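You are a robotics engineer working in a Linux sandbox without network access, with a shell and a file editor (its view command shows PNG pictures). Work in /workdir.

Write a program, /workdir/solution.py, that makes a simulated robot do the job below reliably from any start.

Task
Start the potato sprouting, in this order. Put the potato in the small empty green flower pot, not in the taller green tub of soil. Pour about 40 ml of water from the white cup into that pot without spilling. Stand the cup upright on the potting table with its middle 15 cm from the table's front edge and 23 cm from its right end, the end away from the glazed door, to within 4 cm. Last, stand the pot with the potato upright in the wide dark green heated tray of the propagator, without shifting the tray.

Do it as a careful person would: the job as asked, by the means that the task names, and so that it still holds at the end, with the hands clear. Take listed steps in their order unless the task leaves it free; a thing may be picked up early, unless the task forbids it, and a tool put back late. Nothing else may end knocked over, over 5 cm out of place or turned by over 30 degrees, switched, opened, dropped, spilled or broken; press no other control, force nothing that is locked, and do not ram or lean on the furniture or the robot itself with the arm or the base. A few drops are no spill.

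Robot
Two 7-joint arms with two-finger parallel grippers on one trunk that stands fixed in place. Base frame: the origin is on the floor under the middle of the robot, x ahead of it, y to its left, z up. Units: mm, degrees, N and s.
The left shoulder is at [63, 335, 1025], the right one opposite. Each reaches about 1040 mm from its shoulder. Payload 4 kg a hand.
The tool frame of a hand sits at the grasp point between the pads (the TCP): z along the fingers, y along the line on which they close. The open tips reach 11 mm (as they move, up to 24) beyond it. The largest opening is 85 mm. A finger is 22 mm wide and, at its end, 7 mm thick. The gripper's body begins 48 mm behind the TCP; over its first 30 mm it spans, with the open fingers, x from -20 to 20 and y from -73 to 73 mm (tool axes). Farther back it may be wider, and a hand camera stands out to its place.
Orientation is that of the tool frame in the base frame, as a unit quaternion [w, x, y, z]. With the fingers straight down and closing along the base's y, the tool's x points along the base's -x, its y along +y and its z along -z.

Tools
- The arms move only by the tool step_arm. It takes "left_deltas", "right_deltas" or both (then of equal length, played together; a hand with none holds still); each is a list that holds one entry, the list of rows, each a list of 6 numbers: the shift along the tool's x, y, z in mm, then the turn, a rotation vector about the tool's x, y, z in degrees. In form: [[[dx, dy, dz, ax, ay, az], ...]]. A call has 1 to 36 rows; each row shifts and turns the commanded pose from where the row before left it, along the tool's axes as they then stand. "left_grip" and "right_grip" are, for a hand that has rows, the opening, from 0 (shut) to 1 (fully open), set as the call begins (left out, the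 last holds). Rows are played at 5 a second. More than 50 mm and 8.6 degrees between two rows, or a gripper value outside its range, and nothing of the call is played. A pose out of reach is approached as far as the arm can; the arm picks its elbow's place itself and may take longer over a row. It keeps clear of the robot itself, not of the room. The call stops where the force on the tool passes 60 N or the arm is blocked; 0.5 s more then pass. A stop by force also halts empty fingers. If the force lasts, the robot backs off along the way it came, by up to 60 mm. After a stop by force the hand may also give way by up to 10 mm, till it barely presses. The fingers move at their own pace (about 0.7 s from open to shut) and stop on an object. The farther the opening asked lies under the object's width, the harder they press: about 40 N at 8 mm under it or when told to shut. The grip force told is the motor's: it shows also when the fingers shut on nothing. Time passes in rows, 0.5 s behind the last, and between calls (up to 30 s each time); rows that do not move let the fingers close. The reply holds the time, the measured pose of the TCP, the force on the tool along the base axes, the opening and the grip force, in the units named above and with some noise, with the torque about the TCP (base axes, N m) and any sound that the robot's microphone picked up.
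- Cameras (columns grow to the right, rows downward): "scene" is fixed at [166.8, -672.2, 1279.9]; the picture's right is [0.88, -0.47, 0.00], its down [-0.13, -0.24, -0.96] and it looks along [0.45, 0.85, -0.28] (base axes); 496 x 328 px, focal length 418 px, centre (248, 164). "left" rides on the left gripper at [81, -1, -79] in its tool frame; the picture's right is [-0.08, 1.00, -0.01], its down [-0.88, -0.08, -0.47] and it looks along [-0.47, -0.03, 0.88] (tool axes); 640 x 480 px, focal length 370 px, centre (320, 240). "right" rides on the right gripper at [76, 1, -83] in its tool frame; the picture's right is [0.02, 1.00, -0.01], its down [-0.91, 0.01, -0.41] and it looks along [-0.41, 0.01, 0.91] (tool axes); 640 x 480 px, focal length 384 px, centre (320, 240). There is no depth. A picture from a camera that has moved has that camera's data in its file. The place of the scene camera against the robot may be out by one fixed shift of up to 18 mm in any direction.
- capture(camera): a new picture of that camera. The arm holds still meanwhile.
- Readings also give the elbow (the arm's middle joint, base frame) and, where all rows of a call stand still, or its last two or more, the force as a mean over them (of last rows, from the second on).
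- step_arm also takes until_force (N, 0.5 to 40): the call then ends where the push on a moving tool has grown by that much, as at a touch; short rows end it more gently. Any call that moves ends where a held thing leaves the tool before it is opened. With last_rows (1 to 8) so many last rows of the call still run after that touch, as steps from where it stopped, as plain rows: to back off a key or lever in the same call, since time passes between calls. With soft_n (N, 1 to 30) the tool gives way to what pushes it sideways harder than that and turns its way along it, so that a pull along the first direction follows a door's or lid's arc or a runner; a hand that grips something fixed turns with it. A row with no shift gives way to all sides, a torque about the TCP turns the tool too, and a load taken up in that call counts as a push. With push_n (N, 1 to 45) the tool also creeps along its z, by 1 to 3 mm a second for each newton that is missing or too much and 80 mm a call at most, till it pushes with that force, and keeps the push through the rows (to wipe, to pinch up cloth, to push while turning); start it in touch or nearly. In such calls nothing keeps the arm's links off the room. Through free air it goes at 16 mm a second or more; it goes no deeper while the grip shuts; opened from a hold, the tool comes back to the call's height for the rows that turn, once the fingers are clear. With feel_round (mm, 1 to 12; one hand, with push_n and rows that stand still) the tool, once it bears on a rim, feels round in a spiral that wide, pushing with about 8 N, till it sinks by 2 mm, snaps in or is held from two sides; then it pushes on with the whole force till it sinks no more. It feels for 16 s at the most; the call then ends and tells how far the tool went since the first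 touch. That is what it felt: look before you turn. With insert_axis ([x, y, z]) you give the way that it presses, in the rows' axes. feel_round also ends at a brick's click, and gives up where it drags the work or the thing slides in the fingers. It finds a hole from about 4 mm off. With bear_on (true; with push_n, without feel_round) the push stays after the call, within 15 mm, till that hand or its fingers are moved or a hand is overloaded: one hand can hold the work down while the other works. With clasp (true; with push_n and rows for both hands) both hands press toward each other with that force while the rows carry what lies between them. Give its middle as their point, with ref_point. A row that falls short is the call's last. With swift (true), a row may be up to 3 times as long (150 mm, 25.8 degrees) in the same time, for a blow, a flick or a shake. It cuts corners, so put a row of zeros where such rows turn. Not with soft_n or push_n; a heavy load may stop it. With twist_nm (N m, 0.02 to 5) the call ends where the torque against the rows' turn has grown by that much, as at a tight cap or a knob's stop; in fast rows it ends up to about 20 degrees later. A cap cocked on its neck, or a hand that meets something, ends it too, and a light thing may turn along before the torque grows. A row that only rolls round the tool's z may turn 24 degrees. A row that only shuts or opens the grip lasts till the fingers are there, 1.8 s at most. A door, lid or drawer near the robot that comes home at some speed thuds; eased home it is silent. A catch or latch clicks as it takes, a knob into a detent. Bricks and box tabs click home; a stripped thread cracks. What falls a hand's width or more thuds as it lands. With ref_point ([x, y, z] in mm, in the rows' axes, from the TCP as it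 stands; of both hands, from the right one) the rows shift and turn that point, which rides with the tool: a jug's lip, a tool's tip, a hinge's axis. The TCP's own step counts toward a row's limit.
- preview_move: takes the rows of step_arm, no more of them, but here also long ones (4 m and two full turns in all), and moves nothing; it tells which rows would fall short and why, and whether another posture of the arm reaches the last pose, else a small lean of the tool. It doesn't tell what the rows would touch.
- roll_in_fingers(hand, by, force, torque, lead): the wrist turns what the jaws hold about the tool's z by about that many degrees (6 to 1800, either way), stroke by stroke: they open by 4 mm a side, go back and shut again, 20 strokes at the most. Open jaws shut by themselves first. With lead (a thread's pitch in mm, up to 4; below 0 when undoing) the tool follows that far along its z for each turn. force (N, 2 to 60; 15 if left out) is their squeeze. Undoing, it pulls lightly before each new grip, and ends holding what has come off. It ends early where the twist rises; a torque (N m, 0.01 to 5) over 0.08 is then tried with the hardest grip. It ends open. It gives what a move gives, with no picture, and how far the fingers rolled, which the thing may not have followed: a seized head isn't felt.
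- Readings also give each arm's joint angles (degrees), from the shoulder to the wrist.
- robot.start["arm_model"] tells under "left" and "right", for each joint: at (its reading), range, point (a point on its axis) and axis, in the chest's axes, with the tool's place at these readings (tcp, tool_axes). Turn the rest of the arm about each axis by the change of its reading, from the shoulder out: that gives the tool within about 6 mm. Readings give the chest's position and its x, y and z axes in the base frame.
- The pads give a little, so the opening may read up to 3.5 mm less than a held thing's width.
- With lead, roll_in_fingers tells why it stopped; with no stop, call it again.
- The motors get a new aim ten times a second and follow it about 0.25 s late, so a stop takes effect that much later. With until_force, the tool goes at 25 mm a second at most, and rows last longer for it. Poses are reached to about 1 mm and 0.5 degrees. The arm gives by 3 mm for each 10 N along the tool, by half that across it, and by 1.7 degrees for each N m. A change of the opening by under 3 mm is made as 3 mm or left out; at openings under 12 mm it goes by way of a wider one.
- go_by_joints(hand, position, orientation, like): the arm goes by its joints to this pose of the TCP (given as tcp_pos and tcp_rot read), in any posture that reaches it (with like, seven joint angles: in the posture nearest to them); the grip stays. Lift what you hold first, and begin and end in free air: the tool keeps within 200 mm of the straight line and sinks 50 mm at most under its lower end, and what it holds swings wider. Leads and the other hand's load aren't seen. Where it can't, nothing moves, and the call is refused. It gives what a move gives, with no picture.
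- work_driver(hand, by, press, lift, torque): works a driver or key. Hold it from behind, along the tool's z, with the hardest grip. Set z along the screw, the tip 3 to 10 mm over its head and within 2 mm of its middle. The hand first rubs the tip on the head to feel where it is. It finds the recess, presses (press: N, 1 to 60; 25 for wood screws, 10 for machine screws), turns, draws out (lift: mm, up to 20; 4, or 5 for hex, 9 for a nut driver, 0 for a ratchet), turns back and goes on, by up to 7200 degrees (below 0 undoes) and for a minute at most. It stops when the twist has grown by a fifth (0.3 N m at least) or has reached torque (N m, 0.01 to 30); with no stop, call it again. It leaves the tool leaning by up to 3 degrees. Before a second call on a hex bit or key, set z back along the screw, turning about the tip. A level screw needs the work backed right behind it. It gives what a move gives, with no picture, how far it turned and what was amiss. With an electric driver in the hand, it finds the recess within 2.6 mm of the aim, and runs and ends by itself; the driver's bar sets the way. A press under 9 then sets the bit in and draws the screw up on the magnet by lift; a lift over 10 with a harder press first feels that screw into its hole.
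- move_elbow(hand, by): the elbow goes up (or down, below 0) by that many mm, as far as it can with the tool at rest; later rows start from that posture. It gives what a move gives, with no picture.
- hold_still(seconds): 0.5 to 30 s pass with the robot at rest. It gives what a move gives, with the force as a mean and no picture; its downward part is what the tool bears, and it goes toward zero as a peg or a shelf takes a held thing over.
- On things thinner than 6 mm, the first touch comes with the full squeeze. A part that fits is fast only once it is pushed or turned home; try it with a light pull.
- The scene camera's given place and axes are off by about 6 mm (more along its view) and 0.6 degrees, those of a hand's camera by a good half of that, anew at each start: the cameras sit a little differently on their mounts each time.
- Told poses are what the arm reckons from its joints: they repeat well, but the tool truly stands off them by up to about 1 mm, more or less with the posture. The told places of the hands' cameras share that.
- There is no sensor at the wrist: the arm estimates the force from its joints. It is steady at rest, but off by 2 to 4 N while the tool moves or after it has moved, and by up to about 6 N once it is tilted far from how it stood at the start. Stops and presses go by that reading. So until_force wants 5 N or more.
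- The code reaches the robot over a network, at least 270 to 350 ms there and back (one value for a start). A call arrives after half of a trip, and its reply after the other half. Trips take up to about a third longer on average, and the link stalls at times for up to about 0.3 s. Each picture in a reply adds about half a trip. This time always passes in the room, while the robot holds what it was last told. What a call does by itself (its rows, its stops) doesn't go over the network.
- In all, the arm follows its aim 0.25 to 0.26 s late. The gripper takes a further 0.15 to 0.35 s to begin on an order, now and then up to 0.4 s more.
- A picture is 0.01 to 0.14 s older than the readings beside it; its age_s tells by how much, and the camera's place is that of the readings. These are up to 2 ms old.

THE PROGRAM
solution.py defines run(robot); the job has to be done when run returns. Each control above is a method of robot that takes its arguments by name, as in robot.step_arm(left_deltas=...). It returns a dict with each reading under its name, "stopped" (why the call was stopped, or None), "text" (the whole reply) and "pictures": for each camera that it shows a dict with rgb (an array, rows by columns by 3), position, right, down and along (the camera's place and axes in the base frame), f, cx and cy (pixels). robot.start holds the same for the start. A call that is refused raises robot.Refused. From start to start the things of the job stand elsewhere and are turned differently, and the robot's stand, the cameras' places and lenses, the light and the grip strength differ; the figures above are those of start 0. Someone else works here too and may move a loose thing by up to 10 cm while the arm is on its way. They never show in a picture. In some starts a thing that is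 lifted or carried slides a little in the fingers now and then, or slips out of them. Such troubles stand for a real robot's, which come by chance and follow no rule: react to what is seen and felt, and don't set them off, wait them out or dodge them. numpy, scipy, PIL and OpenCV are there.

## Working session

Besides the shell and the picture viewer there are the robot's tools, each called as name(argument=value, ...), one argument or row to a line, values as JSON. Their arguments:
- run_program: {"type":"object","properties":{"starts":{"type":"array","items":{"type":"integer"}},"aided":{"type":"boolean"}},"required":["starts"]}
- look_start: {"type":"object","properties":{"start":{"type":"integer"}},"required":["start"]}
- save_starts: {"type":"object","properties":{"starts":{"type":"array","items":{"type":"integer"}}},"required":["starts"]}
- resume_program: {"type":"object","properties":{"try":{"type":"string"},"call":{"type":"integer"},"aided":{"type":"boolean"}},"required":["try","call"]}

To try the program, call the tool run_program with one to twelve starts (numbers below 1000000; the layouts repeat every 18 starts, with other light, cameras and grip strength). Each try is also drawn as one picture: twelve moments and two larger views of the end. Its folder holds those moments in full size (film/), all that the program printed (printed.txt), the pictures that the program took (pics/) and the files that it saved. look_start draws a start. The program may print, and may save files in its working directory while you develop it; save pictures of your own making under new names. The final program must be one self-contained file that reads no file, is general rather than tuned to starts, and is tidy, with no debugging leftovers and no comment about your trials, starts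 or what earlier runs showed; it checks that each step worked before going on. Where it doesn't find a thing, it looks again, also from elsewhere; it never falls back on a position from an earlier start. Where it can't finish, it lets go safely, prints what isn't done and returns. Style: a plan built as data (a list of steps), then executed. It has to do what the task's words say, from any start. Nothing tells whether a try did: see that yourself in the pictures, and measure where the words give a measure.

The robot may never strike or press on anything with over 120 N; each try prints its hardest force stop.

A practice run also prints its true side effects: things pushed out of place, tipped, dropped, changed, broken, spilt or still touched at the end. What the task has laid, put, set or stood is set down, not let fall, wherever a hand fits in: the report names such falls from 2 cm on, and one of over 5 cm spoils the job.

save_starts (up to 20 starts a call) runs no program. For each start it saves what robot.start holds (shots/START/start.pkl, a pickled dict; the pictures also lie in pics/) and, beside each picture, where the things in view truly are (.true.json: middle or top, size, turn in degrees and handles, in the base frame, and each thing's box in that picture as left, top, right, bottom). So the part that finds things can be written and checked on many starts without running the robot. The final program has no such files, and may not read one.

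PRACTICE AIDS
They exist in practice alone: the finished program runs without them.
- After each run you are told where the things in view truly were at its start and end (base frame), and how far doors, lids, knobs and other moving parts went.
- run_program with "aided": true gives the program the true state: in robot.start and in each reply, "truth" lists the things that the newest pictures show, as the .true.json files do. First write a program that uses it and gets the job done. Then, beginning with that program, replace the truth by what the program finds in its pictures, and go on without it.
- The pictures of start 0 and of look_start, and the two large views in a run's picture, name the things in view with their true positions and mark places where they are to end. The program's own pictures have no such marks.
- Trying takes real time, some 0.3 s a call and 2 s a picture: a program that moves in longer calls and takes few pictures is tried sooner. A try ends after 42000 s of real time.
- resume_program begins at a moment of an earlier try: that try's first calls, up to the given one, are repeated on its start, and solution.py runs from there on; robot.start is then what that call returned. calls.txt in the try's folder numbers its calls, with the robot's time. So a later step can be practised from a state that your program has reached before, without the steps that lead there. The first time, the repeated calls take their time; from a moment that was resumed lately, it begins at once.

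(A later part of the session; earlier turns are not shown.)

run_program(
  starts=[1033,1034,1035,1036,1037,1038,1039,1040,1041,1042,1043,1044],
)

```text
start 1033: the program ran to its end; ended at 312 s after 178 calls; force stops 0; side effects: none; picture: runs/058_start1033/film.png
truly, at the start (base frame, mm): potato middle [443.0, 206.0, 924.0], turned -25.0 degrees; nursery pot middle [449.0, 77.0, 937.0], turned -94.0 degrees; degreaser cup middle [425.0, -69.0, 936.0], turned 129.0 degrees; potting table top top [446.0, 47.0, 901.0], turned -94.0 degrees; propagator tray top [686.0, 29.0, 905.0], turned -94.0 degrees; grow light switch middle [632.0, -97.0, 1243.0], turned to -14.0 degrees (shut -14.0, open 14.0); clay pot middle [494.0, 421.0, 955.0], turned -81.0 degrees; propagator heat dial middle [572.0, 138.0, 927.0], turned to 0.0 degrees (shut 0.0, open 180.0); heated propagator middle [696.0, 28.0, 1078.0], turned -94.0 degrees; tub of potting soil middle [726.0, 408.0, 961.0], turned -89.0 degrees
truly, at the end (base frame, mm): nursery pot middle [685.0, 30.0, 941.0], turned -114.0 degrees; degreaser cup middle [484.0, -224.0, 936.0], turned 91.0 degrees; potting table top top [446.0, 47.0, 901.0], turned -94.0 degrees; propagator tray top [686.0, 29.0, 905.0], turned -94.0 degrees; clay pot middle [494.0, 421.0, 955.0], turned -81.0 degrees; key safe door middle [804.0, 398.0, 1303.0], turned to 0.0 degrees (shut 0.0, open 110.0); grow light switch middle [632.0, -97.0, 1243.0], turned to -14.0 degrees (shut -14.0, open 14.0); tub of potting soil middle [726.0, 408.0, 961.0], turned -89.0 degrees; garden rag middle [657.0, -345.0, 902.0], its own corners [[570.0, -297.0, 902.0], [571.0, -298.0, 903.0], [747.0, -315.0, 903.0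], [748.0, -313.0, 902.0]], 57% lying open; propagator heat dial middle [572.0, 138.0, 927.0], turned to 0.0 degrees (shut 0.0, open 180.0)
truly, parts that move: grow light switch turns from -14 (shut) to 14 (open) degrees: -14 at the start, -14 to -14 on the way, -14 at the end; propagator heat dial turns from 0 (shut) to 180 (open) degrees: 0 at the start, 0 to 0 on the way, 0 at the end; key safe door turns from 0 (shut) to 110 (open) degrees: 0 at the start, 0 to 0 on the way, 0 at the end
Done: find the table's front right corner
Done: measure the table's height
Done: find the things on the table
Done: put the potato in the pot
Done: bring the cup to the pot
Done: steady the pot
Poured: 39 ml, by the level in the cup.
Done: pour the water into the pot
Done: let go of the pot
Done: stand the cup at its place
Done: stand the pot in the tray
Done: see that the cup is still at its place

start 1034: the program ran to its end; ended at 411 s after 233 calls; force stops 0; side effects: spilled 7 ml or g; something was spilt; picture: runs/058_start1034/film.png
truly, at the start (base frame, mm): potato middle [375.0, 259.0, 914.0], turned 101.0 degrees; nursery pot middle [419.0, 107.0, 926.0], turned 138.0 degrees; degreaser cup middle [461.0, -68.0, 926.0], turned 59.0 degrees; potting table top top [431.0, 68.0, 891.0], turned -87.0 degrees; propagator tray top [671.0, 78.0, 894.0], turned -87.0 degrees; grow light switch middle [633.0, -53.0, 1233.0], turned to -14.0 degrees (shut -14.0, open 14.0); clay pot middle [450.0, 438.0, 944.0], turned -93.0 degrees; propagator heat dial middle [545.0, 173.0, 916.0], turned to 0.0 degrees (shut 0.0, open 180.0); heated propagator middle [681.0, 79.0, 1068.0], turned -87.0 degrees; tub of potting soil middle [672.0, 471.0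, 951.0], turned -128.0 degrees; key safe door middle [744.0, 459.0, 1293.0], turned to 0.0 degrees (shut 0.0, open 110.0)
truly, at the end (base frame, mm): potato middle [670.0, 81.0, 926.0], turned 113.0 degrees; nursery pot middle [670.0, 77.0, 930.0], turned 153.0 degrees; degreaser cup middle [500.0, -200.0, 926.0], turned 47.0 degrees; potting table top top [431.0, 68.0, 891.0], turned -87.0 degrees; propagator tray top [671.0, 78.0, 894.0], turned -87.0 degrees; clay pot middle [450.0, 438.0, 944.0], turned -93.0 degrees; key safe door middle [744.0, 459.0, 1293.0], turned to 0.0 degrees (shut 0.0, open 110.0); tub of potting soil middle [672.0, 471.0, 951.0], turned -128.0 degrees; propagator heat dial middle [545.0, 173.0, 916.0], turned to 0.0 degrees (shut 0.0, open 180.0); grow light switch middle [633.0, -53.0, 1233.0], turned to -14.0 degrees (shut -14.0, open 14.0); garden rag middle [687.0, -297.0, 892.0], its own corners [[596.0, -259.0, 891.0], [596.0, -260.0, 893.0], [774.0, -256.0, 893.0], [774.0, -254.0, 891.0]], 57% lying open; heated propagator middle [681.0, 79.0, 1068.0], turned -87.0 degrees
truly, parts that move: grow light switch turns from -14 (shut) to 14 (open) degrees: -14 at the start, -14 to -14 on the way, -14 at the end; propagator heat dial turns from 0 (shut) to 180 (open) degrees: 0 at the start, 0 to 0 on the way, 0 at the end; key safe door turns from 0 (shut) to 110 (open) degrees: 0 at the start, 0 to 0 on the way, 0 at the end
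Done: find the table's front right corner
Done: measure the table's height
Done: find the things on the table
Setback: the potato slipped out of the fingers.
Setback: the potato slipped out of the fingers.
Done: put the potato in the pot
Done: bring the cup to the pot
Done: steady the pot
Poured: 41 ml, by the level in the cup.
Done: pour the water into the pot
Done: let go of the pot
Done: stand the cup at its place
Setback: the pot slipped out of the fingers.
Done: stand the pot in the tray
Done: see that the cup is still at its place

start 1035: the program ran to its end; ended at 308 s after 175 calls; force stops 0; side effects: none; picture: runs/058_start1035/film.png
truly, at the start (base frame, mm): potato middle [489.0, 250.0, 920.0], turned -111.0 degrees; nursery pot middle [512.0, 35.0, 932.0], turned 41.0 degrees; degreaser cup middle [496.0, -144.0, 931.0], turned 49.0 degrees; potting table top top [499.0, -9.0, 896.0], turned -96.0 degrees; propagator tray top [737.0, -34.0, 900.0], turned -96.0 degrees; grow light switch middle [681.0, -158.0, 1238.0], turned to -14.0 degrees (shut -14.0, open 14.0); propagator heat dial middle [627.0, 79.0, 922.0], turned to 0.0 degrees (shut 0.0, open 180.0); clay pot middle [573.0, 375.0, 950.0], turned -126.0 degrees; heated propagator middle [747.0, -35.0, 1074.0], turned -96.0 degrees
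truly, at the end (base frame, mm): nursery pot middle [732.0, -34.0, 936.0], turned 25.0 degrees; degreaser cup middle [529.0, -284.0, 931.0], turned 33.0 degrees; potting table top top [499.0, -9.0, 896.0], turned -96.0 degrees; propagator tray top [737.0, -34.0, 900.0], turned -96.0 degrees; clay pot middle [573.0, 375.0, 950.0], turned -126.0 degrees; grow light switch middle [681.0, -158.0, 1238.0], turned to -14.0 degrees (shut -14.0, open 14.0); garden rag middle [698.0, -407.0, 898.0], its own corners [[613.0, -356.0, 897.0], [614.0, -358.0, 899.0], [790.0, -379.0, 899.0], [791.0, -377.0, 897.0]], 57% lying open; heated propagator plug middle [874.0, -350.0, 1076.0], turned -96.0 degrees; tub of potting soil middle [806.0, 331.0, 956.0], turned -118.0 degrees
truly, parts that move: grow light switch turns from -14 (shut) to 14 (open) degrees: -14 at the start, -14 to -14 on the way, -14 at the end; propagator heat dial turns from 0 (shut) to 180 (open) degrees: 0 at the start, 0 to 0 on the way, 0 at the end; chervil drawer slides from 0 (shut) to 115 (open) mm: 0 at the start, 0 to 0 on the way, 0 at the end; cress drawer slides from 0 (shut) to 115 (open) mm: 0 at the start, 0 to 0 on the way, 0 at the end
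Done: find the table's front right corner
Done: measure the table's height
Done: find the things on the table
Done: put the potato in the pot
Done: bring the cup to the pot
Done: steady the pot
Poured: 51 ml, by the level in the cup.
Done: pour the water into the pot
Done: let go of the pot
Done: stand the cup at its place
Done: stand the pot in the tray
Done: see that the cup is still at its place

start 1036: the program ran to its end; ended at 312 s after 188 calls; force stops 0; side effects: none; picture: runs/058_start1036/film.png
truly, at the start (base frame, mm): potato middle [517.0, 204.0, 922.0], turned 165.0 degrees; nursery pot middle [480.0, 94.0, 935.0], turned -86.0 degrees; degreaser cup middle [519.0, -45.0, 934.0], turned -109.0 degrees; potting table top top [482.0, 64.0, 899.0], turned -86.0 degrees; propagator tray top [722.0, 81.0, 903.0], turned -86.0 degrees; grow light switch middle [688.0, -52.0, 1241.0], turned to -14.0 degrees (shut -14.0, open 14.0); propagator heat dial middle [593.0, 172.0, 925.0], turned to 0.0 degrees (shut 0.0, open 180.0); clay pot middle [491.0, 435.0, 953.0], turned -67.0 degrees; heated propagator middle [732.0, 81.0, 1076.0], turned -86.0 degrees
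truly, at the end (base frame, mm): potato middle [725.0, 80.0, 934.0], turned -6.0 degrees; nursery pot middle [722.0, 81.0, 939.0], turned -103.0 degrees; degreaser cup middle [557.0, -200.0, 934.0], turned -172.0 degrees; potting table top top [482.0, 64.0, 899.0], turned -86.0 degrees; propagator tray top [722.0, 81.0, 903.0], turned -86.0 degrees; clay pot middle [491.0, 435.0, 953.0], turned -67.0 degrees; tub of potting soil middle [726.0, 460.0, 959.0], turned -65.0 degrees; propagator heat dial middle [593.0, 172.0, 925.0], turned to 0.0 degrees (shut 0.0, open 180.0); garden rag middle [748.0, -294.0, 900.0], its own corners [[655.0, -259.0, 899.0], [656.0, -260.0, 901.0], [833.0, -251.0, 901.0], [834.0, -249.0, 899.0]], 57% lying open; heated propagator middle [732.0, 81.0, 1076.0], turned -86.0 degrees; chervil drawer middle [869.0, -608.0, 1244.0], slid to 0.0 (shut 0.0, open 115.0); cress drawer middle [869.0, -608.0, 1172.0], slid to 0.0 (shut 0.0, open 115.0)
truly, parts that move: grow light switch turns from -14 (shut) to 14 (open) degrees: -14 at the start, -14 to -14 on the way, -14 at the end; propagator heat dial turns from 0 (shut) to 180 (open) degrees: 0 at the start, 0 to 0 on the way, 0 at the end; chervil drawer slides from 0 (shut) to 115 (open) mm: 0 at the start, 0 to 0 on the way, 0 at the end; cress drawer slides from 0 (shut) to 115 (open) mm: 0 at the start, 0 to 0 on the way, 0 at the end
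Done: find the table's front right corner
Done: measure the table's height
Done: find the things on the table
Setback: the potato slipped out of the fingers.
Setback: the left arm has no clear way there.
Setback: the left arm has no clear way there.
Done: put the potato in the pot
Done: bring the cup to the pot
Done: steady the pot
Poured: 48 ml, by the level in the cup.
Done: pour the water into the pot
Done: let go of the pot
Done: stand the cup at its place
Done: stand the pot in the tray
Done: see that the cup is still at its place

start 1037: the program ran to its end; ended at 264 s after 145 calls; force stops 0; side effects: none; picture: runs/058_start1037/film.png
truly, at the start (base frame, mm): potato middle [417.0, 239.0, 913.0], turned 162.0 degrees; nursery pot middle [480.0, 70.0, 926.0], turned 89.0 degrees; degreaser cup middle [496.0, -104.0, 925.0], turned -157.0 degrees; potting table top top [470.0, 36.0, 890.0], turned -92.0 degrees; propagator tray top [710.0, 26.0, 894.0], turned -92.0 degrees; grow light switch middle [661.0, -102.0, 1232.0], turned to -14.0 degrees (shut -14.0, open 14.0); propagator heat dial middle [592.0, 131.0, 916.0], turned to 0.0 degrees (shut 0.0, open 180.0); clay pot middle [508.0, 422.0, 944.0], turned -64.0 degrees; heated propagator middle [720.0, 25.0, 1067.0], turned -92.0 degrees
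truly, at the end (base frame, mm): potato middle [708.0, 29.0, 925.0], turned 133.0 degrees; nursery pot middle [709.0, 26.0, 930.0], turned 84.0 degrees; degreaser cup middle [516.0, -237.0, 925.0], turned -172.0 degrees; potting table top top [470.0, 36.0, 890.0], turned -92.0 degrees; propagator tray top [710.0, 26.0, 894.0], turned -92.0 degrees; clay pot middle [508.0, 422.0, 944.0], turned -64.0 degrees; key safe door middle [814.0, 399.0, 1293.0], turned to 0.0 degrees (shut 0.0, open 110.0); grow light switch middle [661.0, -102.0, 1232.0], turned to -14.0 degrees (shut -14.0, open 14.0); garden rag middle [694.0, -349.0, 891.0], its own corners [[606.0, -304.0, 891.0], [606.0, -305.0, 893.0], [783.0, -316.0, 893.0], [784.0, -314.0, 891.0]], 57% lying open; tub of potting soil middle [758.0, 400.0, 950.0], turned -67.0 degrees; propagator heat dial middle [592.0, 131.0, 916.0], turned to 0.0 degrees (shut 0.0, open 180.0); heated propagator plug middle [866.0, -281.0, 1070.0], turned -92.0 degrees
truly, parts that move: grow light switch turns from -14 (shut) to 14 (open) degrees: -14 at the start, -14 to -14 on the way, -14 at the end; propagator heat dial turns from 0 (shut) to 180 (open) degrees: 0 at the start, 0 to 0 on the way, 0 at the end; key safe door turns from 0 (shut) to 110 (open) degrees: 0 at the start, 0 to 0 on the way, 0 at the end
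Done: find the table's front right corner
Done: measure the table's height
Done: find the things on the table
Done: put the potato in the pot
Done: bring the cup to the pot
Done: steady the pot
Poured: 43 ml, by the level in the cup.
Done: pour the water into the pot
Done: let go of the pot
Done: stand the cup at its place
Done: stand the pot in the tray
Done: see that the cup is still at its place

start 1038: the program ran to its end; ended at 300 s after 183 calls; force stops 0; side effects: none; picture: runs/058_start1038/film.png
truly, at the start (base frame, mm): potato middle [514.0, 138.0, 926.0], turned -97.0 degrees; nursery pot middle [452.0, 57.0, 939.0], turned -97.0 degrees; degreaser cup middle [441.0, -94.0, 938.0], turned -133.0 degrees; potting table top top [448.0, 27.0, 903.0], turned -97.0 degrees; propagator tray top [687.0, -2.0, 907.0], turned -97.0 degrees; grow light switch middle [628.0, -126.0, 1245.0], turned to -14.0 degrees (shut -14.0, open 14.0); propagator heat dial middle [578.0, 112.0, 929.0], turned to 0.0 degrees (shut 0.0, open 180.0); clay pot middle [520.0, 409.0, 957.0], turned -65.0 degrees; heated propagator middle [697.0, -3.0, 1080.0], turned -97.0 degrees
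truly, at the end (base frame, mm): nursery pot middle [687.0, 0.0, 943.0], turned -111.0 degrees; degreaser cup middle [475.0, -247.0, 938.0], turned -179.0 degrees; potting table top top [448.0, 27.0, 903.0], turned -97.0 degrees; propagator tray top [687.0, -2.0, 907.0], turned -97.0 degrees; clay pot middle [520.0, 409.0, 957.0], turned -65.0 degrees; garden rag middle [641.0, -375.0, 904.0], its own corners [[557.0, -323.0, 904.0], [557.0, -324.0, 905.0], [733.0, -349.0, 905.0], [734.0, -347.0, 904.0]], 57% lying open; key safe door middle [821.0, 361.0, 1306.0], turned to 0.0 degrees (shut 0.0, open 110.0); heated propagator plug middle [818.0, -320.0, 1083.0], turned -97.0 degrees; tub of potting soil middle [746.0, 370.0, 963.0], turned -94.0 degrees; propagator heat dial middle [578.0, 112.0, 929.0], turned to 0.0 degrees (shut 0.0, open 180.0)
truly, parts that move: grow light switch turns from -14 (shut) to 14 (open) degrees: -14 at the start, -14 to -14 on the way, -14 at the end; propagator heat dial turns from 0 (shut) to 180 (open) degrees: 0 at the start, 0 to 0 on the way, 0 at the end; key safe door turns from 0 (shut) to 110 (open) degrees: 0 at the start, 0 to 0 on the way, 0 at the end; third code wheel turns from 0 (shut) to 240 (open) degrees: 0 at the start, 0 to 0 on the way, 0 at the end; second code wheel turns from 0 (shut) to 240 (open) degrees: 0 at the start, 0 to 0 on the way, 0 at the end; first code wheel turns from 0 (shut) to 240 (open) degrees: 0 at the start, 0 to 0 on the way, 0 at the end
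Done: find the table's front right corner
Done: measure the table's height
Done: find the things on the table
Done: put the potato in the pot
Done: bring the cup to the pot
Done: steady the pot
Poured: 34 ml, by the level in the cup.
Poured: 39 ml, by the level in the cup.
Done: pour the water into the pot
Done: let go of the pot
Done: stand the cup at its place
Done: stand the pot in the tray
Done: see that the cup is still at its place

start 1039: the program ran to its end; ended at 293 s after 174 calls; force stops 0; side effects: none; picture: runs/058_start1039/film.png
truly, at the start (base frame, mm): potato middle [553.0, 304.0, 915.0], turned -16.0 degrees; nursery pot middle [521.0, 78.0, 927.0], turned 105.0 degrees; degreaser cup middle [523.0, -78.0, 927.0], turned -90.0 degrees; potting table top top [523.0, 42.0, 892.0], turned -90.0 degrees; propagator tray top [763.0, 42.0, 895.0], turned -90.0 degrees; clay pot middle [561.0, 429.0, 945.0], turned -148.0 degrees; grow light switch middle [720.0, -88.0, 1234.0], turned to -14.0 degrees (shut -14.0, open 14.0); propagator heat dial middle [641.0, 142.0, 917.0], turned to 0.0 degrees (shut 0.0, open 180.0)
truly, at the end (base frame, mm): potato middle [759.0, 42.0, 926.0], turned -87.0 degrees; nursery pot middle [760.0, 41.0, 931.0], turned 98.0 degrees; degreaser cup middle [580.0, -229.0, 927.0], turned -120.0 degrees; potting table top top [523.0, 42.0, 892.0], turned -90.0 degrees; propagator tray top [763.0, 42.0, 895.0], turned -90.0 degrees; clay pot middle [561.0, 429.0, 945.0], turned -148.0 degrees; key safe door middle [853.0, 419.0, 1294.0], turned to 0.0 degrees (shut 0.0, open 110.0); tub of potting soil middle [775.0, 429.0, 952.0], turned -57.0 degrees; grow light switch middle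 [720.0, -88.0, 1234.0], turned to -14.0 degrees (shut -14.0, open 14.0); propagator heat dial middle [641.0, 142.0, 917.0], turned to 0.0 degrees (shut 0.0, open 180.0); garden rag middle [762.0, -334.0, 893.0], its own corners [[673.0, -292.0, 892.0], [673.0, -293.0, 894.0], [851.0, -297.0, 894.0], [852.0, -295.0, 892.0]], 57% lying open
truly, parts that move: grow light switch turns from -14 (shut) to 14 (open) degrees: -14 at the start, -14 to -14 on the way, -14 at the end; propagator heat dial turns from 0 (shut) to 180 (open) degrees: 0 at the start, 0 to 0 on the way, 0 at the end; key safe door turns from 0 (shut) to 110 (open) degrees: 0 at the start, 0 to 0 on the way, 0 at the end
Done: find the table's front right corner
Done: measure the table's height
Done: find the things on the table
Done: put the potato in the pot
Done: bring the cup to the pot
Done: steady the pot
Poured: 44 ml, by the level in the cup.
Done: pour the water into the pot
Done: let go of the pot
Done: stand the cup at its place
Done: stand the pot in the tray
Done: see that the cup is still at its place

start 1040: the program ran to its end; ended at 254 s after 146 calls; force stops 0; side effects: none; picture: runs/058_start1040/film.png
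truly, at the start (base frame, mm): potato middle [452.0, 319.0, 918.0], turned 164.0 degrees; nursery pot middle [510.0, 91.0, 930.0], turned -86.0 degrees; degreaser cup middle [519.0, -58.0, 929.0], turned -86.0 degrees; potting table top top [511.0, 61.0, 894.0], turned -86.0 degrees; propagator tray top [751.0, 77.0, 898.0], turned -86.0 degrees; grow light switch middle [716.0, -56.0, 1236.0], turned to -14.0 degrees (shut -14.0, open 14.0); propagator heat dial middle [623.0, 169.0, 920.0], turned to 0.0 degrees (shut 0.0, open 180.0); clay pot middle [508.0, 442.0, 948.0], turned -53.0 degrees
truly, at the end (base frame, mm): nursery pot middle [751.0, 76.0, 934.0], turned -103.0 degrees; degreaser cup middle [587.0, -203.0, 929.0], turned -116.0 degrees; potting table top top [511.0, 61.0, 894.0], turned -86.0 degrees; propagator tray top [751.0, 77.0, 898.0], turned -86.0 degrees; clay pot middle [508.0, 442.0, 948.0], turned -53.0 degrees; tub of potting soil middle [742.0, 450.0, 954.0], turned -126.0 degrees; propagator heat dial middle [623.0, 169.0, 920.0], turned to 0.0 degrees (shut 0.0, open 180.0); grow light switch middle [716.0, -56.0, 1236.0], turned to -14.0 degrees (shut -14.0, open 14.0)
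truly, parts that move: grow light switch turns from -14 (shut) to 14 (open) degrees: -14 at the start, -14 to -14 on the way, -14 at the end; propagator heat dial turns from 0 (shut) to 180 (open) degrees: 0 at the start, 0 to 0 on the way, 0 at the end
Done: find the table's front right corner
Done: measure the table's height
Done: find the things on the table
Done: put the potato in the pot
Done: bring the cup to the pot
Done: steady the pot
Poured: 42 ml, by the level in the cup.
Done: pour the water into the pot
Done: let go of the pot
Done: stand the cup at its place
Done: stand the pot in the tray
Done: see that the cup is still at its place

start 1041: the program ran to its end; ended at 124 s after 72 calls; force stops 0; side effects: none; picture: runs/058_start1041/film.png
truly, at the start (base frame, mm): potato middle [510.0, 255.0, 926.0], turned 11.0 degrees; nursery pot middle [463.0, 93.0, 938.0], turned 133.0 degrees; degreaser cup middle [496.0, -62.0, 937.0], turned 90.0 degrees; potting table top top [480.0, 51.0, 902.0], turned -88.0 degrees; propagator tray top [720.0, 58.0, 906.0], turned -88.0 degrees; grow light switch middle [680.0, -73.0, 1244.0], turned to -14.0 degrees (shut -14.0, open 14.0); propagator heat dial middle [595.0, 154.0, 928.0], turned to 0.0 degrees (shut 0.0, open 180.0); clay pot middle [513.0, 428.0, 956.0], turned -120.0 degrees; heated propagator middle [730.0, 58.0, 1080.0], turned -88.0 degrees
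truly, at the end (base frame, mm): potato middle [509.0, 255.0, 926.0], turned -3.0 degrees; nursery pot middle [463.0, 93.0, 938.0], turned 133.0 degrees; degreaser cup middle [496.0, -62.0, 937.0], turned 90.0 degrees; propagator tray top [720.0, 58.0, 906.0], turned -88.0 degrees; clay pot middle [513.0, 428.0, 956.0], turned -120.0 degrees; key safe door middle [798.0, 437.0, 1305.0], turned to 0.0 degrees (shut 0.0, open 110.0); tub of potting soil middle [719.0, 435.0, 962.0], turned -128.0 degrees; second code wheel middle [788.0, 440.0, 1432.0], turned to 0.0 degrees (shut 0.0, open 240.0); third code wheel middle [790.0, 388.0, 1432.0], turned to 0.0 degrees (shut 0.0, open 240.0); first code wheel middle [787.0, 492.0, 1432.0], turned to 0.0 degrees (shut 0.0, open 240.0); grow light switch middle [680.0, -73.0, 1244.0], turned to -14.0 degrees (shut -14.0, open 14.0); propagator heat dial middle [595.0, 154.0, 928.0], turned to 0.0 degrees (shut 0.0, open 180.0); garden rag middle [731.0, -317.0, 904.0], its own corners [[640.0, -278.0, 903.0], [640.0, -279.0, 905.0], [818.0, -277.0, 905.0], [819.0, -276.0, 903.0]], 57% lying open; chervil drawer middle [840.0, -636.0, 1247.0], slid to 0.0 (shut 0.0, open 115.0); cress drawer middle [840.0, -636.0, 1175.0], slid to 0.0 (shut 0.0, open 115.0); poppy drawer middle [840.0, -636.0, 1319.0], slid to 0.0 (shut 0.0, open 115.0)
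truly, parts that move: grow light switch turns from -14 (shut) to 14 (open) degrees: -14 at the start, -14 to -14 on the way, -14 at the end; propagator heat dial turns from 0 (shut) to 180 (open) degrees: 0 at the start, 0 to 0 on the way, 0 at the end; chervil drawer slides from 0 (shut) to 115 (open) mm: 0 at the start, 0 to 0 on the way, 0 at the end; cress drawer slides from 0 (shut) to 115 (open) mm: 0 at the start, 0 to 0 on the way, 0 at the end; poppy drawer slides from 0 (shut) to 115 (open) mm: 0 at the start, 0 to 0 on the way, 0 at the end; key safe door turns from 0 (shut) to 110 (open) degrees: 0 at the start, 0 to 0 on the way, 0 at the end; third code wheel turns from 0 (shut) to 240 (open) degrees: 0 at the start, 0 to 0 on the way, 0 at the end; second code wheel turns from 0 (shut) to 240 (open) degrees: 0 at the start, 0 to 0 on the way, 0 at the end
Done: find the table's front right corner
Done: measure the table's height
Done: find the things on the table
Setback: the pot is not under the potato.
Setback: the pot is not under the potato.
Setback: the pot is not under the potato.
Setback: the pot is not under the potato.
Setback: the pot is not under the potato.
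Not done: put the potato in the pot; bring the cup to the pot; steady the pot; pour the water into the pot; let go of the pot; stand the cup at its place; stand the pot in the tray; see that the cup is still at its place

start 1042: the program ran to its end; ended at 268 s after 145 calls; force stops 0; side effects: potato was dropped, not set down; picture: runs/058_start1042/film.png
truly, at the start (base frame, mm): potato middle [541.0, 257.0, 931.0], turned -31.0 degrees; nursery pot middle [482.0, 25.0, 943.0], turned -146.0 degrees; degreaser cup middle [469.0, -114.0, 942.0], turned -94.0 degrees; potting table top top [477.0, 5.0, 907.0], turned -94.0 degrees; propagator tray top [716.0, -9.0, 911.0], turned -94.0 degrees; grow light switch middle [665.0, -136.0, 1249.0], turned to -14.0 degrees (shut -14.0, open 14.0); propagator heat dial middle [600.0, 98.0, 933.0], turned to 0.0 degrees (shut 0.0, open 180.0); clay pot middle [530.0, 397.0, 961.0], turned -87.0 degrees; heated propagator middle [726.0, -10.0, 1085.0], turned -94.0 degrees
truly, at the end (base frame, mm): potato middle [716.0, -10.0, 942.0], turned -3.0 degrees; nursery pot middle [713.0, -10.0, 947.0], turned 174.0 degrees; degreaser cup middle [520.0, -268.0, 942.0], turned -123.0 degrees; potting table top top [477.0, 5.0, 907.0], turned -94.0 degrees; propagator tray top [716.0, -9.0, 911.0], turned -94.0 degrees; clay pot middle [530.0, 397.0, 961.0], turned -87.0 degrees; grow light switch middle [665.0, -136.0, 1249.0], turned to -14.0 degrees (shut -14.0, open 14.0); key safe door middle [828.0, 361.0, 1310.0], turned to 0.0 degrees (shut 0.0, open 110.0); garden rag middle [693.0, -384.0, 909.0], its own corners [[606.0, -337.0, 908.0], [606.0, -338.0, 910.0], [783.0, -352.0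, 910.0], [784.0, -351.0, 908.0]], 57% lying open; heated propagator plug middle [867.0, -319.0, 1087.0], turned -94.0 degrees; chervil drawer middle [772.0, -712.0, 1252.0], slid to 0.0 (shut 0.0, open 115.0); cress drawer middle [772.0, -712.0, 1180.0], slid to 0.0 (shut 0.0, open 115.0); propagator heat dial middle [600.0, 98.0, 933.0], turned to 0.0 degrees (shut 0.0, open 180.0)
truly, parts that move: grow light switch turns from -14 (shut) to 14 (open) degrees: -14 at the start, -14 to -14 on the way, -14 at the end; propagator heat dial turns from 0 (shut) to 180 (open) degrees: 0 at the start, 0 to 0 on the way, 0 at the end; chervil drawer slides from 0 (shut) to 115 (open) mm: 0 at the start, 0 to 0 on the way, 0 at the end; cress drawer slides from 0 (shut) to 115 (open) mm: 0 at the start, 0 to 0 on the way, 0 at the end; key safe door turns from 0 (shut) to 110 (open) degrees: 0 at the start, 0 to 0 on the way, 0 at the end
Done: find the table's front right corner
Done: measure the table's height
Done: find the things on the table
Done: put the potato in the pot
Done: bring the cup to the pot
Done: steady the pot
Poured: 41 ml, by the level in the cup.
Done: pour the water into the pot
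Done: let go of the pot
Done: stand the cup at its place
Done: stand the pot in the tray
Done: see that the cup is still at its place

start 1043: the program ran to its end; ended at 273 s after 154 calls; force stops 0; side effects: none; picture: runs/058_start1043/film.png
truly, at the start (base frame, mm): potato middle [502.0, 297.0, 928.0], turned 46.0 degrees; nursery pot middle [494.0, 63.0, 940.0], turned 102.0 degrees; degreaser cup middle [526.0, -88.0, 939.0], turned 66.0 degrees; potting table top top [492.0, 50.0, 904.0], turned -89.0 degrees; propagator tray top [732.0, 55.0, 908.0], turned -89.0 degrees; grow light switch middle [691.0, -76.0, 1246.0], turned to -14.0 degrees (shut -14.0, open 14.0); propagator heat dial middle [608.0, 153.0, 930.0], turned to 0.0 degrees (shut 0.0, open 180.0); clay pot middle [519.0, 428.0, 958.0], turned -142.0 degrees
truly, at the end (base frame, mm): nursery pot middle [730.0, 54.0, 944.0], turned 82.0 degrees; degreaser cup middle [561.0, -221.0, 939.0], turned 36.0 degrees; potting table top top [492.0, 50.0, 904.0], turned -89.0 degrees; propagator tray top [732.0, 55.0, 908.0], turned -89.0 degrees; clay pot middle [519.0, 428.0, 958.0], turned -142.0 degrees; key safe door middle [813.0, 434.0, 1307.0], turned to 0.0 degrees (shut 0.0, open 110.0); tub of potting soil middle [743.0, 425.0, 964.0], turned -121.0 degrees; propagator heat dial middle [608.0, 153.0, 930.0], turned to 0.0 degrees (shut 0.0, open 180.0); garden rag middle [740.0, -320.0, 906.0], its own corners [[649.0, -281.0, 905.0], [650.0, -282.0, 907.0], [827.0, -281.0, 907.0], [828.0, -279.0, 905.0]], 57% lying open
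truly, parts that move: grow light switch turns from -14 (shut) to 14 (open) degrees: -14 at the start, -14 to -14 on the way, -14 at the end; propagator heat dial turns from 0 (shut) to 180 (open) degrees: 0 at the start, 0 to 0 on the way, 0 at the end; key safe door turns from 0 (shut) to 110 (open) degrees: 0 at the start, 0 to 0 on the way, 0 at the end
Done: find the table's front right corner
Done: measure the table's height
Done: find the things on the table
Done: put the potato in the pot
Done: bring the cup to the pot
Done: steady the pot
Poured: 42 ml, by the level in the cup.
Done: pour the water into the pot
Done: let go of the pot
Done: stand the cup at its place
Done: stand the pot in the tray
Done: see that the cup is still at its place

start 1044: the program ran to its end; ended at 287 s after 172 calls; force stops 0; side effects: none; picture: runs/058_start1044/film.png
truly, at the start (base frame, mm): potato middle [539.0, 281.0, 926.0], turned -36.0 degrees; nursery pot middle [499.0, 46.0, 938.0], turned 30.0 degrees; degreaser cup middle [511.0, -105.0, 938.0], turned 27.0 degrees; potting table top top [512.0, 32.0, 902.0], turned -89.0 degrees; propagator tray top [752.0, 35.0, 906.0], turned -89.0 degrees; grow light switch middle [710.0, -95.0, 1245.0], turned to -14.0 degrees (shut -14.0, open 14.0); propagator heat dial middle [629.0, 134.0, 928.0], turned to 0.0 degrees (shut 0.0, open 180.0); clay pot middle [539.0, 417.0, 956.0], turned -77.0 degrees
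truly, at the end (base frame, mm): nursery pot middle [748.0, 35.0, 942.0], turned 16.0 degrees; degreaser cup middle [574.0, -234.0, 938.0], turned -3.0 degrees; potting table top top [512.0, 32.0, 902.0], turned -89.0 degrees; propagator tray top [752.0, 35.0, 906.0], turned -89.0 degrees; clay pot middle [539.0, 417.0, 956.0], turned -77.0 degrees; key safe door middle [836.0, 413.0, 1305.0], turned to 0.0 degrees (shut 0.0, open 110.0); tub of potting soil middle [769.0, 422.0, 962.0], turned -55.0 degrees; garden rag middle [756.0, -340.0, 904.0], its own corners [[666.0, -300.0, 903.0], [667.0, -301.0, 905.0], [844.0, -302.0, 905.0], [845.0, -300.0, 903.0]], 57% lying open; propagator heat dial middle [629.0, 134.0, 928.0], turned to 0.0 degrees (shut 0.0, open 180.0)
truly, parts that move: grow light switch turns from -14 (shut) to 14 (open) degrees: -14 at the start, -14 to -14 on the way, -14 at the end; propagator heat dial turns from 0 (shut) to 180 (open) degrees: 0 at the start, 0 to 0 on the way, 0 at the end; key safe door turns from 0 (shut) to 110 (open) degrees: 0 at the start, 0 to 0 on the way, 0 at the end
Done: find the table's front right corner
Done: measure the table's height
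Done: find the things on the table
Done: put the potato in the pot
Done: bring the cup to the pot
Done: steady the pot
Poured: 39 ml, by the level in the cup.
Done: pour the water into the pot
Done: let go of the pot
Done: stand the cup at its place
Done: stand the pot in the tray
Done: see that the cup is still at its place
```

```bash
cd /workdir && ls runs/058_start1041 runs/058_start1041/pics | head -80; cat runs/058_start1042/printed.txt; cat runs/058_start1042/calls.txt | sed -n 1,45p | cut -c1-200; ls dev; cat dev/debug.py; cat dev/util.py
```

```text
runs/058_start1041:
calls.txt
film
film.png
pics
printed.txt
solution.py

runs/058_start1041/pics:
000_left.json
000_left.png
000_right.json
000_right.png
000_scene.json
000_scene.png
003_right.json
003_right.png
006_left.json
006_left.png
008_left.json
008_left.png
010_left.json
010_left.png
013_left.json
013_left.png
016_left.json
016_left.png
018_left.json
018_left.png
023_left.json
023_left.png
026_left.json
026_left.png
028_left.json
028_left.png
031_left.json
031_left.png
033_left.json
033_left.png
037_left.json
037_left.png
041_left.json
041_left.png
044_left.json
044_left.png
048_left.json
048_left.png
052_left.json
052_left.png
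056_left.json
056_left.png
059_left.json
059_left.png
063_left.json
063_left.png
067_left.json
067_left.png
071_left.json
071_left.png
078_left.json
078_left.png
085_left.json
085_left.png
Done: find the table's front right corner
Done: measure the table's height
Done: find the things on the table
Done: put the potato in the pot
Done: bring the cup to the pot
Done: steady the pot
Poured: 41 ml, by the level in the cup.
Done: pour the water into the pot
Done: let go of the pot
Done: stand the cup at its place
Done: stand the pot in the tray
Done: see that the cup is still at its place
1 6.8 s step_arm
2 7.2 s capture
3 13.9 s step_arm
4 14.3 s capture
5 16.7 s step_arm
6 17.1 s capture
7 18.7 s step_arm
8 19.1 s capture
9 20.8 s step_arm
10 21.2 s capture
11 24.8 s step_arm
12 25.2 s capture
13 27.9 s step_arm
14 28.3 s capture
15 33.5 s step_arm
16 34.2 s preview_move
17 37.5 s step_arm
18 37.8 s capture
19 40.0 s step_arm
20 40.4 s capture
21 42.5 s step_arm
22 42.9 s capture
23 45.6 s step_arm
24 45.9 s capture
25 48.0 s step_arm
26 48.4 s capture
27 49.3 s preview_move
28 54.8 s step_arm
29 55.2 s capture
30 57.7 s step_arm
31 60.3 s step_arm
32 60.7 s capture
33 63.0 s step_arm
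34 65.1 s step_arm
35 67.2 s step_arm
36 68.6 s step_arm
37 68.9 s capture
38 70.1 s capture
39 72.8 s step_arm
40 73.4 s preview_move
41 76.4 s step_arm
42 76.8 s capture
43 79.0 s step_arm
44 79.4 s capture
45 81.5 s step_arm
base.py
calm.py
debug.py
e1.py
e2.py
e3.py
endpics.py
fall.py
grips.py
inhand.py
make.sh
mont.py
moves.py
p1_vision.py
p2_arm.py
p3_job.py
pics.py
pourinfo.py
pourtest.py
pt.sh
raw.py
rel.py
rem.py
settle.py
show.py
slides.py
stir2.py
stir3.py
stir4.py
stir5.py
touch.py
tr.py
util.py
vis0.py
watch.py
watch2.py
wet.py
x.sh
x1.py
x_head.py


# ======== development only
import pickle, time, traceback
_run = run
_NOTES = []; _W = []; _Z = []
class _Recorder:
    def __init__(self, robot):
        self._r, self.start, self.Refused, self.log, self.clock = robot, robot.start, robot.Refused, [('start', robot.start)], 0
    def __getattr__(self, name):
        def call(**k):
            t0 = time.time(); rep = getattr(self._r, name)(**k); rep['real'] = time.time() - t0
            self.log.append((name, dict(rep, args=k))); self.clock = rep.get('clock', self.clock)
            extra = [l for l in rep['text'].split('\n') if l and not l.startswith(('left', 'right', 'chest', 'clock'))]
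            if name == 'preview_move':
                if 'every row is in reach' not in rep['text']: print('   preview:', rep['text'][:110].replace('\n', ' '))
            elif name != 'capture' and extra: print('   #%d' % (len(self.log) - 1), str(extra)[:200])
            return rep
        return call
def _wrap(owner, name, show):
    f = getattr(owner, name) if isinstance(owner, type) else owner[name]
    def g(*a, **k):
        out = f(*a, **k); show(out, *a, **k); return out
    if isinstance(owner, type): setattr(owner, name, g)
    else: owner[name] = g
def _n(v): return np.round(v, 1).tolist()
def run(robot):
    rec = _Recorder(robot)
    def tag(): return '#%d t%.0f' % (len(rec.log) - 1, rec.clock)
    def keep(what, t): _NOTES.append((len(rec.log) - 1, what, t and (t.kind.name, t.at, t.pose.axes, t.size, t.match)))
    def noticed(out, b, v, kind, within):
        t = b.things[kind] if out else None; keep('notice', t)
        print(tag(), 'see', kind.name, t and (_n(t.at), round(float(t.size), 3), round(t.match, 2), round(stands_out(v, t))))
    def looked(out, b, arm):
        if arm.load:
            t = arm.carried(); keep('load', t); print(tag(), 'load', _n(arm.load.on_axis(.5)), _n(arm.load.pose.axes[:, 2] * 57.3), round(t.match, 2), 'w', arm.opening, arm.reading('gripper_force'))
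    _wrap(Bench, 'notice', noticed); _wrap(Bench, 'look', looked)
    _wrap(Bench, 'travel', lambda out, b, arm, goal: print(tag(), 'at', arm.side, np.round(goal.at).tolist(), np.round(hand_angles(goal)).tolist(), 'J', np.round(arm.reading('joint angles')).astype(int).tolist(), 'E', round(arm.reading('elbow')[2])))
    _wrap(globals(), 'gauge', lambda out, v, c: (keep('water', c), _W.append(round(float(out[0]), 1)), print(tag(), 'water', round(out[0], 1), 'tilt', round(c.pose.tilt, 1), round(out[1].pose.tilt, 1))))
    _wrap(globals(), 'table_corner', lambda out, v, h: print(tag(), 'corner', out and (_n(out.at), _n(heading_of(out.axes[:, 0])))))
    _wrap(Arm, 'lower_onto', lambda out, arm, pose: print(tag(), 'touch at', _n(arm.pose.at[2] - pose.at[2]), 'aim', _n(arm.aim.at[2] - pose.at[2]), arm.reading('force')))
    _wrap(globals(), 'stirring', lambda out, a, b, v: print(tag(), 'stir', round(out, 3), 'w', rec.log[-2][1].get('right_gripper_width'), rec.log[-2][1].get('right_gripper_force'), 'F', rec.log[-2][1].get('right_mean force'), 'rate', round(rec.log[-2][1]['real'] / 2, 1)))
    def traced(f):
        def g(b, arm, *a):
            print(tag(), '==', f.__name__); f(b, arm, *a)
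            if f.__name__ == 'survey':
                _Z.append(round(float(b.height), 1))
                for t in b.things.values(): keep('survey', t); print('   ', t.kind.name, _n(t.at), round(heading_of(t.pose.axes[:, 0])), round(t.size, 3), round(t.match, 2))
        return g
    for step in PLAN:
        step.actions[:] = [(traced(a[0]), *a[1:]) for a in step.actions]
    try:
        _run(rec)
    except Exception:
        print('CRASH', traceback.format_exc())
    finally:
        print('cpu', round(time.process_time()), tag(), 'water', _W, 'z', _Z)
        pickle.dump([(t, {k: ({c: dict(p) for c, p in v.items()} if k == 'pictures' else v) for k, v in r.items()}) for t, r in rec.log], open('log.pkl', 'wb'))
        pickle.dump(_NOTES, open('notes.pkl', 'wb'))
_print = print
def print(*a):
    with open('trace.txt', 'a') as f: _print(*a, file=f)
    if str(a[0]).startswith(('Setback', 'Not done', 'All done', 'CRASH', 'cpu')) or 'WATER' in [x for x in a if isinstance(x, str)]: _print(*a)
import sys; sys.path.insert(0,'/workdir/dev')
import pickle, json, numpy as np, cv2, glob
from p1_vision import *
from vis0 import shot, q2m
from mont import mont
np.set_printoptions(suppress=True,precision=2,linewidth=170)
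def toolpose(r,h): return Pose(np.array(r[h+'_tcp_pos'],float),q2m(r[h+'_tcp_rot']))
def views_of(L):
    cal={};last={};out=[]
    for i,(tag,r) in enumerate(L):
        last.update(r)
        for h,p in r.get('pictures',{}).items():
            if h=='scene': continue
            a=(p,toolpose(last,h),last[h+'_gripper_width'])
            if h not in cal: cal[h]=calibrate(View(*a))
            v=View(*a,*cal[h]); v.tag=tag; v.i=i; v.hand=h; v.truth={t['name']:t for t in r.get('truth') or []}; v.clock=last['clock']; out.append(v)
    return out
def run_views(run):
    return views_of(pickle.load(open(glob.glob(f'/workdir/runs/{run}*/log.pkl')[0],'rb')))
def draw(v,things,im=None):
    im=np.clip(v.rgb,0,255).astype('uint8').copy() if im is None else im
    for t in things:
        w,n=outline(v,t)
        for u in v.project(w@t.points):
            if abs(u).max()<2000: cv2.circle(im,tuple((u*16).round().astype(int).tolist()),12,(255,0,255),-1,cv2.LINE_AA,4)
    return im

KINDS={k.name:k for k in (POTATO,POT,CUP,TRAY,CLAY_POT,TUB)}
def notes(run):
    N=pickle.load(open(glob.glob(f'/workdir/runs/{run}*/notes.pkl')[0],'rb'))
    return [(i,w,t and Thing(KINDS[t[0]],Pose(t[1],t[2]),t[3],t[4])) for i,w,t in N]
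def sheet(ims,cols,scale=1,out='/tmp/m.png'):
    ims=list(ims)+[np.zeros_like(ims[0])]*(-len(ims)%cols)
    im=np.vstack([np.hstack(ims[i:i+cols]) for i in range(0,len(ims),cols)])
    cv2.imwrite(out,cv2.resize(im,None,fx=scale,fy=scale,interpolation=cv2.INTER_AREA)[...,::-1])
def label(im,t,s=1.0): return cv2.putText(np.ascontiguousarray(im),str(t),(6,int(30*s)),0,s,(255,0,255),2)
def shot_views(s):
    d,th=shot(s); out={}
    for h in ('left','right'):
        a=(d['pictures'][h],toolpose(d,h),d[h+'_gripper_width'])
        v=View(*a,*calibrate(View(*a))); v.truth=th; v.hand=h; v.i=s; out[h]=v
    return out
```

View /workdir/runs/058_start1042/film.png

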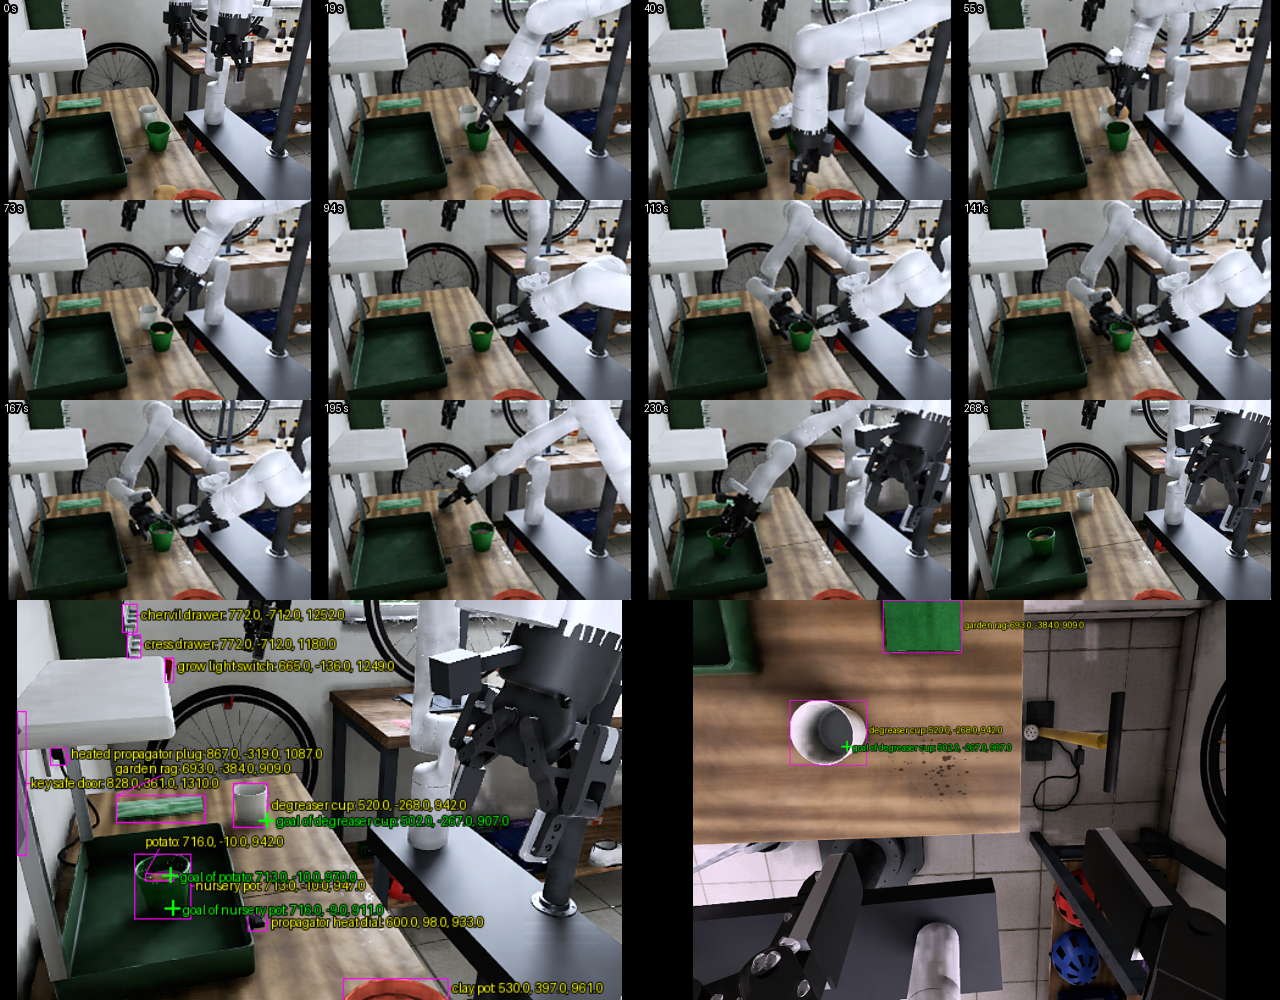

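```bash
cd /workdir && cat dev/x.sh dev/x_head.py dev/pt.sh; cat dev/pourtest.py; cat dev/pics.py; cat dev/endpics.py; cat dev/wet.py; ls runs | tail -30
```

```text
#!/bin/sh
cd /workdir; cat dev/p1_vision.py dev/p2_arm.py dev/x_head.py - > solution.py

import time, pickle
def calibrate(v): return Pose(np.zeros(3)), 1.0
class X:
    def __init__(s, robot):
        s.robot=robot; rd=dict(robot.start); p=next(iter(robot.start['pictures'].values()))
        robot.start['pictures'].setdefault('left',p); robot.start['pictures'].setdefault('right',p)
        s.l,s.r=Arm(robot,'left',rd),Arm(robot,'right',rd); s.l.other,s.r.other=s.r,s.l; s.rd=rd; s.t=time.time(); s.c=rd['clock']
    def T(s,n): return next((o for o in s.rd.get('truth') or [] if o['name']==n),None)
    def say(s,w):
        f=lambda o:o and (*map(int,o['centre']),int(o['yaw']),o['tilt'])
        s.rate=(time.time()-s.t)/max(s.rd['clock']-s.c,.01)
        print(w,'t%.0f'%s.rd['clock'],'rate %.1f'%s.rate,f(s.T('nursery pot')),f(s.T('potato')),np.round(s.r.reading('force'),1).tolist(),s.r.opening)
        s.t=time.time(); s.c=s.rd['clock']
    def wait(s,w,n):
        s.say(w); R=[]
        for i in range(n):
            t=time.time(); s.r.call('hold_still',seconds=3); R.append(round((time.time()-t)/3.5,1))
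            if R[-1]<2.5: break
        s.r.view(); s.say('  '+str(R)); return R[-1]<2.5
#!/bin/sh
cd /workdir; cat dev/p1_vision.py dev/p2_arm.py dev/p3_job.py > solution.py
python - "${2:-015_start4}" >> solution.py <<'P'
import sys; sys.path.insert(0,'/workdir/dev')
from util import *
r=pickle.load(open(glob.glob(f'/workdir/runs/{sys.argv[1]}*/log.pkl')[0],'rb'))[0][1]
m,g=calibrate(View(r['pictures']['left'],toolpose(r,'left'),85))
print('MOUNT_AT, MOUNT_AXES, GAIN =',(m.at.tolist(),m.axes.tolist(),g.tolist()))
P
sed "s/TEST/$1/" dev/pourtest.py >> solution.py

def run(robot):
    global calibrate
    calibrate = lambda v: (Pose(np.array(MOUNT_AT), np.array(MOUNT_AXES)), np.array(GAIN))
    arm = Arm(robot, 'left')
    def truth(n): return [t for t in arm.readings['truth'] if t['name'] == n][0]
    def potnow(): return Thing(POT, Pose(np.array(truth('nursery pot')['centre']) - 36 * UP))
    arm.hold(Thing(CUP, Pose(arm.pose.outer([-6, 0, 10.0]) - 35 * UP)))
    home = arm.aim; pot = potnow()
    def pose(tilt, along=0, side=0, margin=8, pot=pot):
        cup, ahead = arm.carried(home), towards(hand_angles(home)[0] + LIP_ASIDE)
        wall = np.radians(tilt + 5)
        lip = pot.on_axis(1) + along * ahead + side * np.cross(UP, ahead) + (margin + min((np.sqrt(pot.radius ** 2 - side ** 2) + along) / np.tan(wall), cup.height * np.cos(wall))) * UP
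        return Pose(lip, turn(tilt * np.cross(UP, ahead))) @ Pose(-cup.radius * ahead, swing(cup.pose.axes[:, 2], UP)) @ home.shifted(-cup.on_axis(1))
    def go(first, last, rate, chunk=99, **k):
        pot = potnow(); kk = {'pot': pot, **k}
        arm.move(*[pose(t, **kk) for t in np.linspace(0, first, 7)], mm=15, degrees=4)
        ts = np.linspace(first, last, int((last - first) / rate) + 1)[1:]; t = first
        for i in range(0, len(ts), chunk):
            if apart(potnow().at, pot.at) > 8: print('MOVED at', t); break
            arm.move(*[pose(t, **kk) for t in ts[i:i + chunk]], degrees=8); t = ts[i:i + chunk][-1]
            if i % 12 == 6 : arm.view()
            else: time.sleep(0.6)
        arm.move(*[pose(x, **kk) for x in np.linspace(t, 0, 12)[1:]], home, mm=15, degrees=8)
        if t < last: go(t - 3, last, rate, chunk, **k)
    def eased(a, b, seconds): return a + (b - a) * (1 - np.cos(np.linspace(0, np.pi, int(seconds * 5) + 1)[1:])) / 2
    def smooth(first, last, seconds, dwell=1.0, **k):
        pot = potnow(); kk = {'pot': pot, **k}
        arm.move(pose(0, **kk), mm=8)
        arm.move(*[pose(t, **kk) for t in eased(0, first, 4)], mm=40, degrees=8)
        arm.view()
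        if apart(potnow().at, pot.at) > 8: print('MOVED before'); return
        ts = eased(first, last, seconds)
        arm.move(*[pose(t, **kk) for t in ts], degrees=8)
        arm.view(); time.sleep(dwell)
        arm.move(*[pose(t, **kk) for t in eased(last, 0, 3)], mm=40, degrees=8)
        arm.move(home, mm=8)
    def dry(n, **k):
        p0 = potnow().at
        for j in range(n):
            arm.move(*[pose(t, **k) for t in np.linspace(0, 30, 5)], mm=10, degrees=3)
            for t in range(32, 45, 2):
                arm.move(pose(t - 1, **k), pose(t, **k)); time.sleep(0.5)
            arm.move(*[pose(t, **k) for t in np.linspace(44, 0, 8)[1:]], home, mm=10, degrees=3)
            if apart(potnow().at, p0) > 0.5: print('moved', j, potnow().at); p0 = potnow().at
    import time
    TEST
    arm.move(home.shifted([-55, -10, 20])); arm.view(); arm.move(home); arm.view()
import sys,glob; sys.path.insert(0,'/workdir/dev')
from util import *
ims=[]
for run in sys.argv[3:]:
    fs=sorted(glob.glob(f'/workdir/runs/{run}*/pics/*.png'))
    ims+=[label(cv2.imread(f)[...,::-1],run) for f in fs[-3:-1]]
sheet(ims,int(sys.argv[1]),float(sys.argv[2]))
import sys; sys.path.insert(0,'/workdir/dev')
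from util import *
ims=[]
for run in sorted(sum([glob.glob(f'/workdir/runs/{a}*') for a in sys.argv[1:]],[])):
    P=sorted(glob.glob(run+'/pics/*_right.json')); J=[json.load(open(p)) for p in P]
    key=[k for k in J[0] if 'pos' in k][0]
    p=[p for p,j in zip(P,J) if j[key][1]>-300][-1]
    ims.append(label(cv2.imread(p[:-4]+'png')[...,::-1],run.split('start')[-1]))
sheet(ims,4,.6)
import sys; sys.path.insert(0,'/workdir/dev')
from util import *
ims=[]
for run in sorted(sum([glob.glob(f'/workdir/runs/{a}*') for a in sys.argv[2:]],[])):
    P=sorted(glob.glob(run+'/pics/*_right.json')); J=[json.load(open(p)) for p in P]
    key=[k for k in J[0] if 'pos' in k][0]; ax=[k for k in J[0] if 'along' in k or 'look' in k]
    level=[p for p,j in zip(P,J) if j[ax[0]][2]>-.72]
    if len(level)>4: ims.append(label(cv2.imread(level[int(sys.argv[1])][:-4]+'png')[...,::-1],run.split('/')[-1]))
sheet(ims,3 if len(ims)<10 else 4,.8 if len(ims)<10 else .6)
054_start1027
054_start1028
054_start1029
054_start1030
054_start1031
054_start1032
055_start1027
056_start1027
057_start1006
057_start1023
057_start1027
057_start1030
057_start304
057_start306
057_start311
057_start312
057_start313
057_start314
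058_start1033
058_start1034
058_start1035
058_start1036
058_start1037
058_start1038
058_start1039
058_start1040
058_start1041
058_start1042
058_start1043
058_start1044
```

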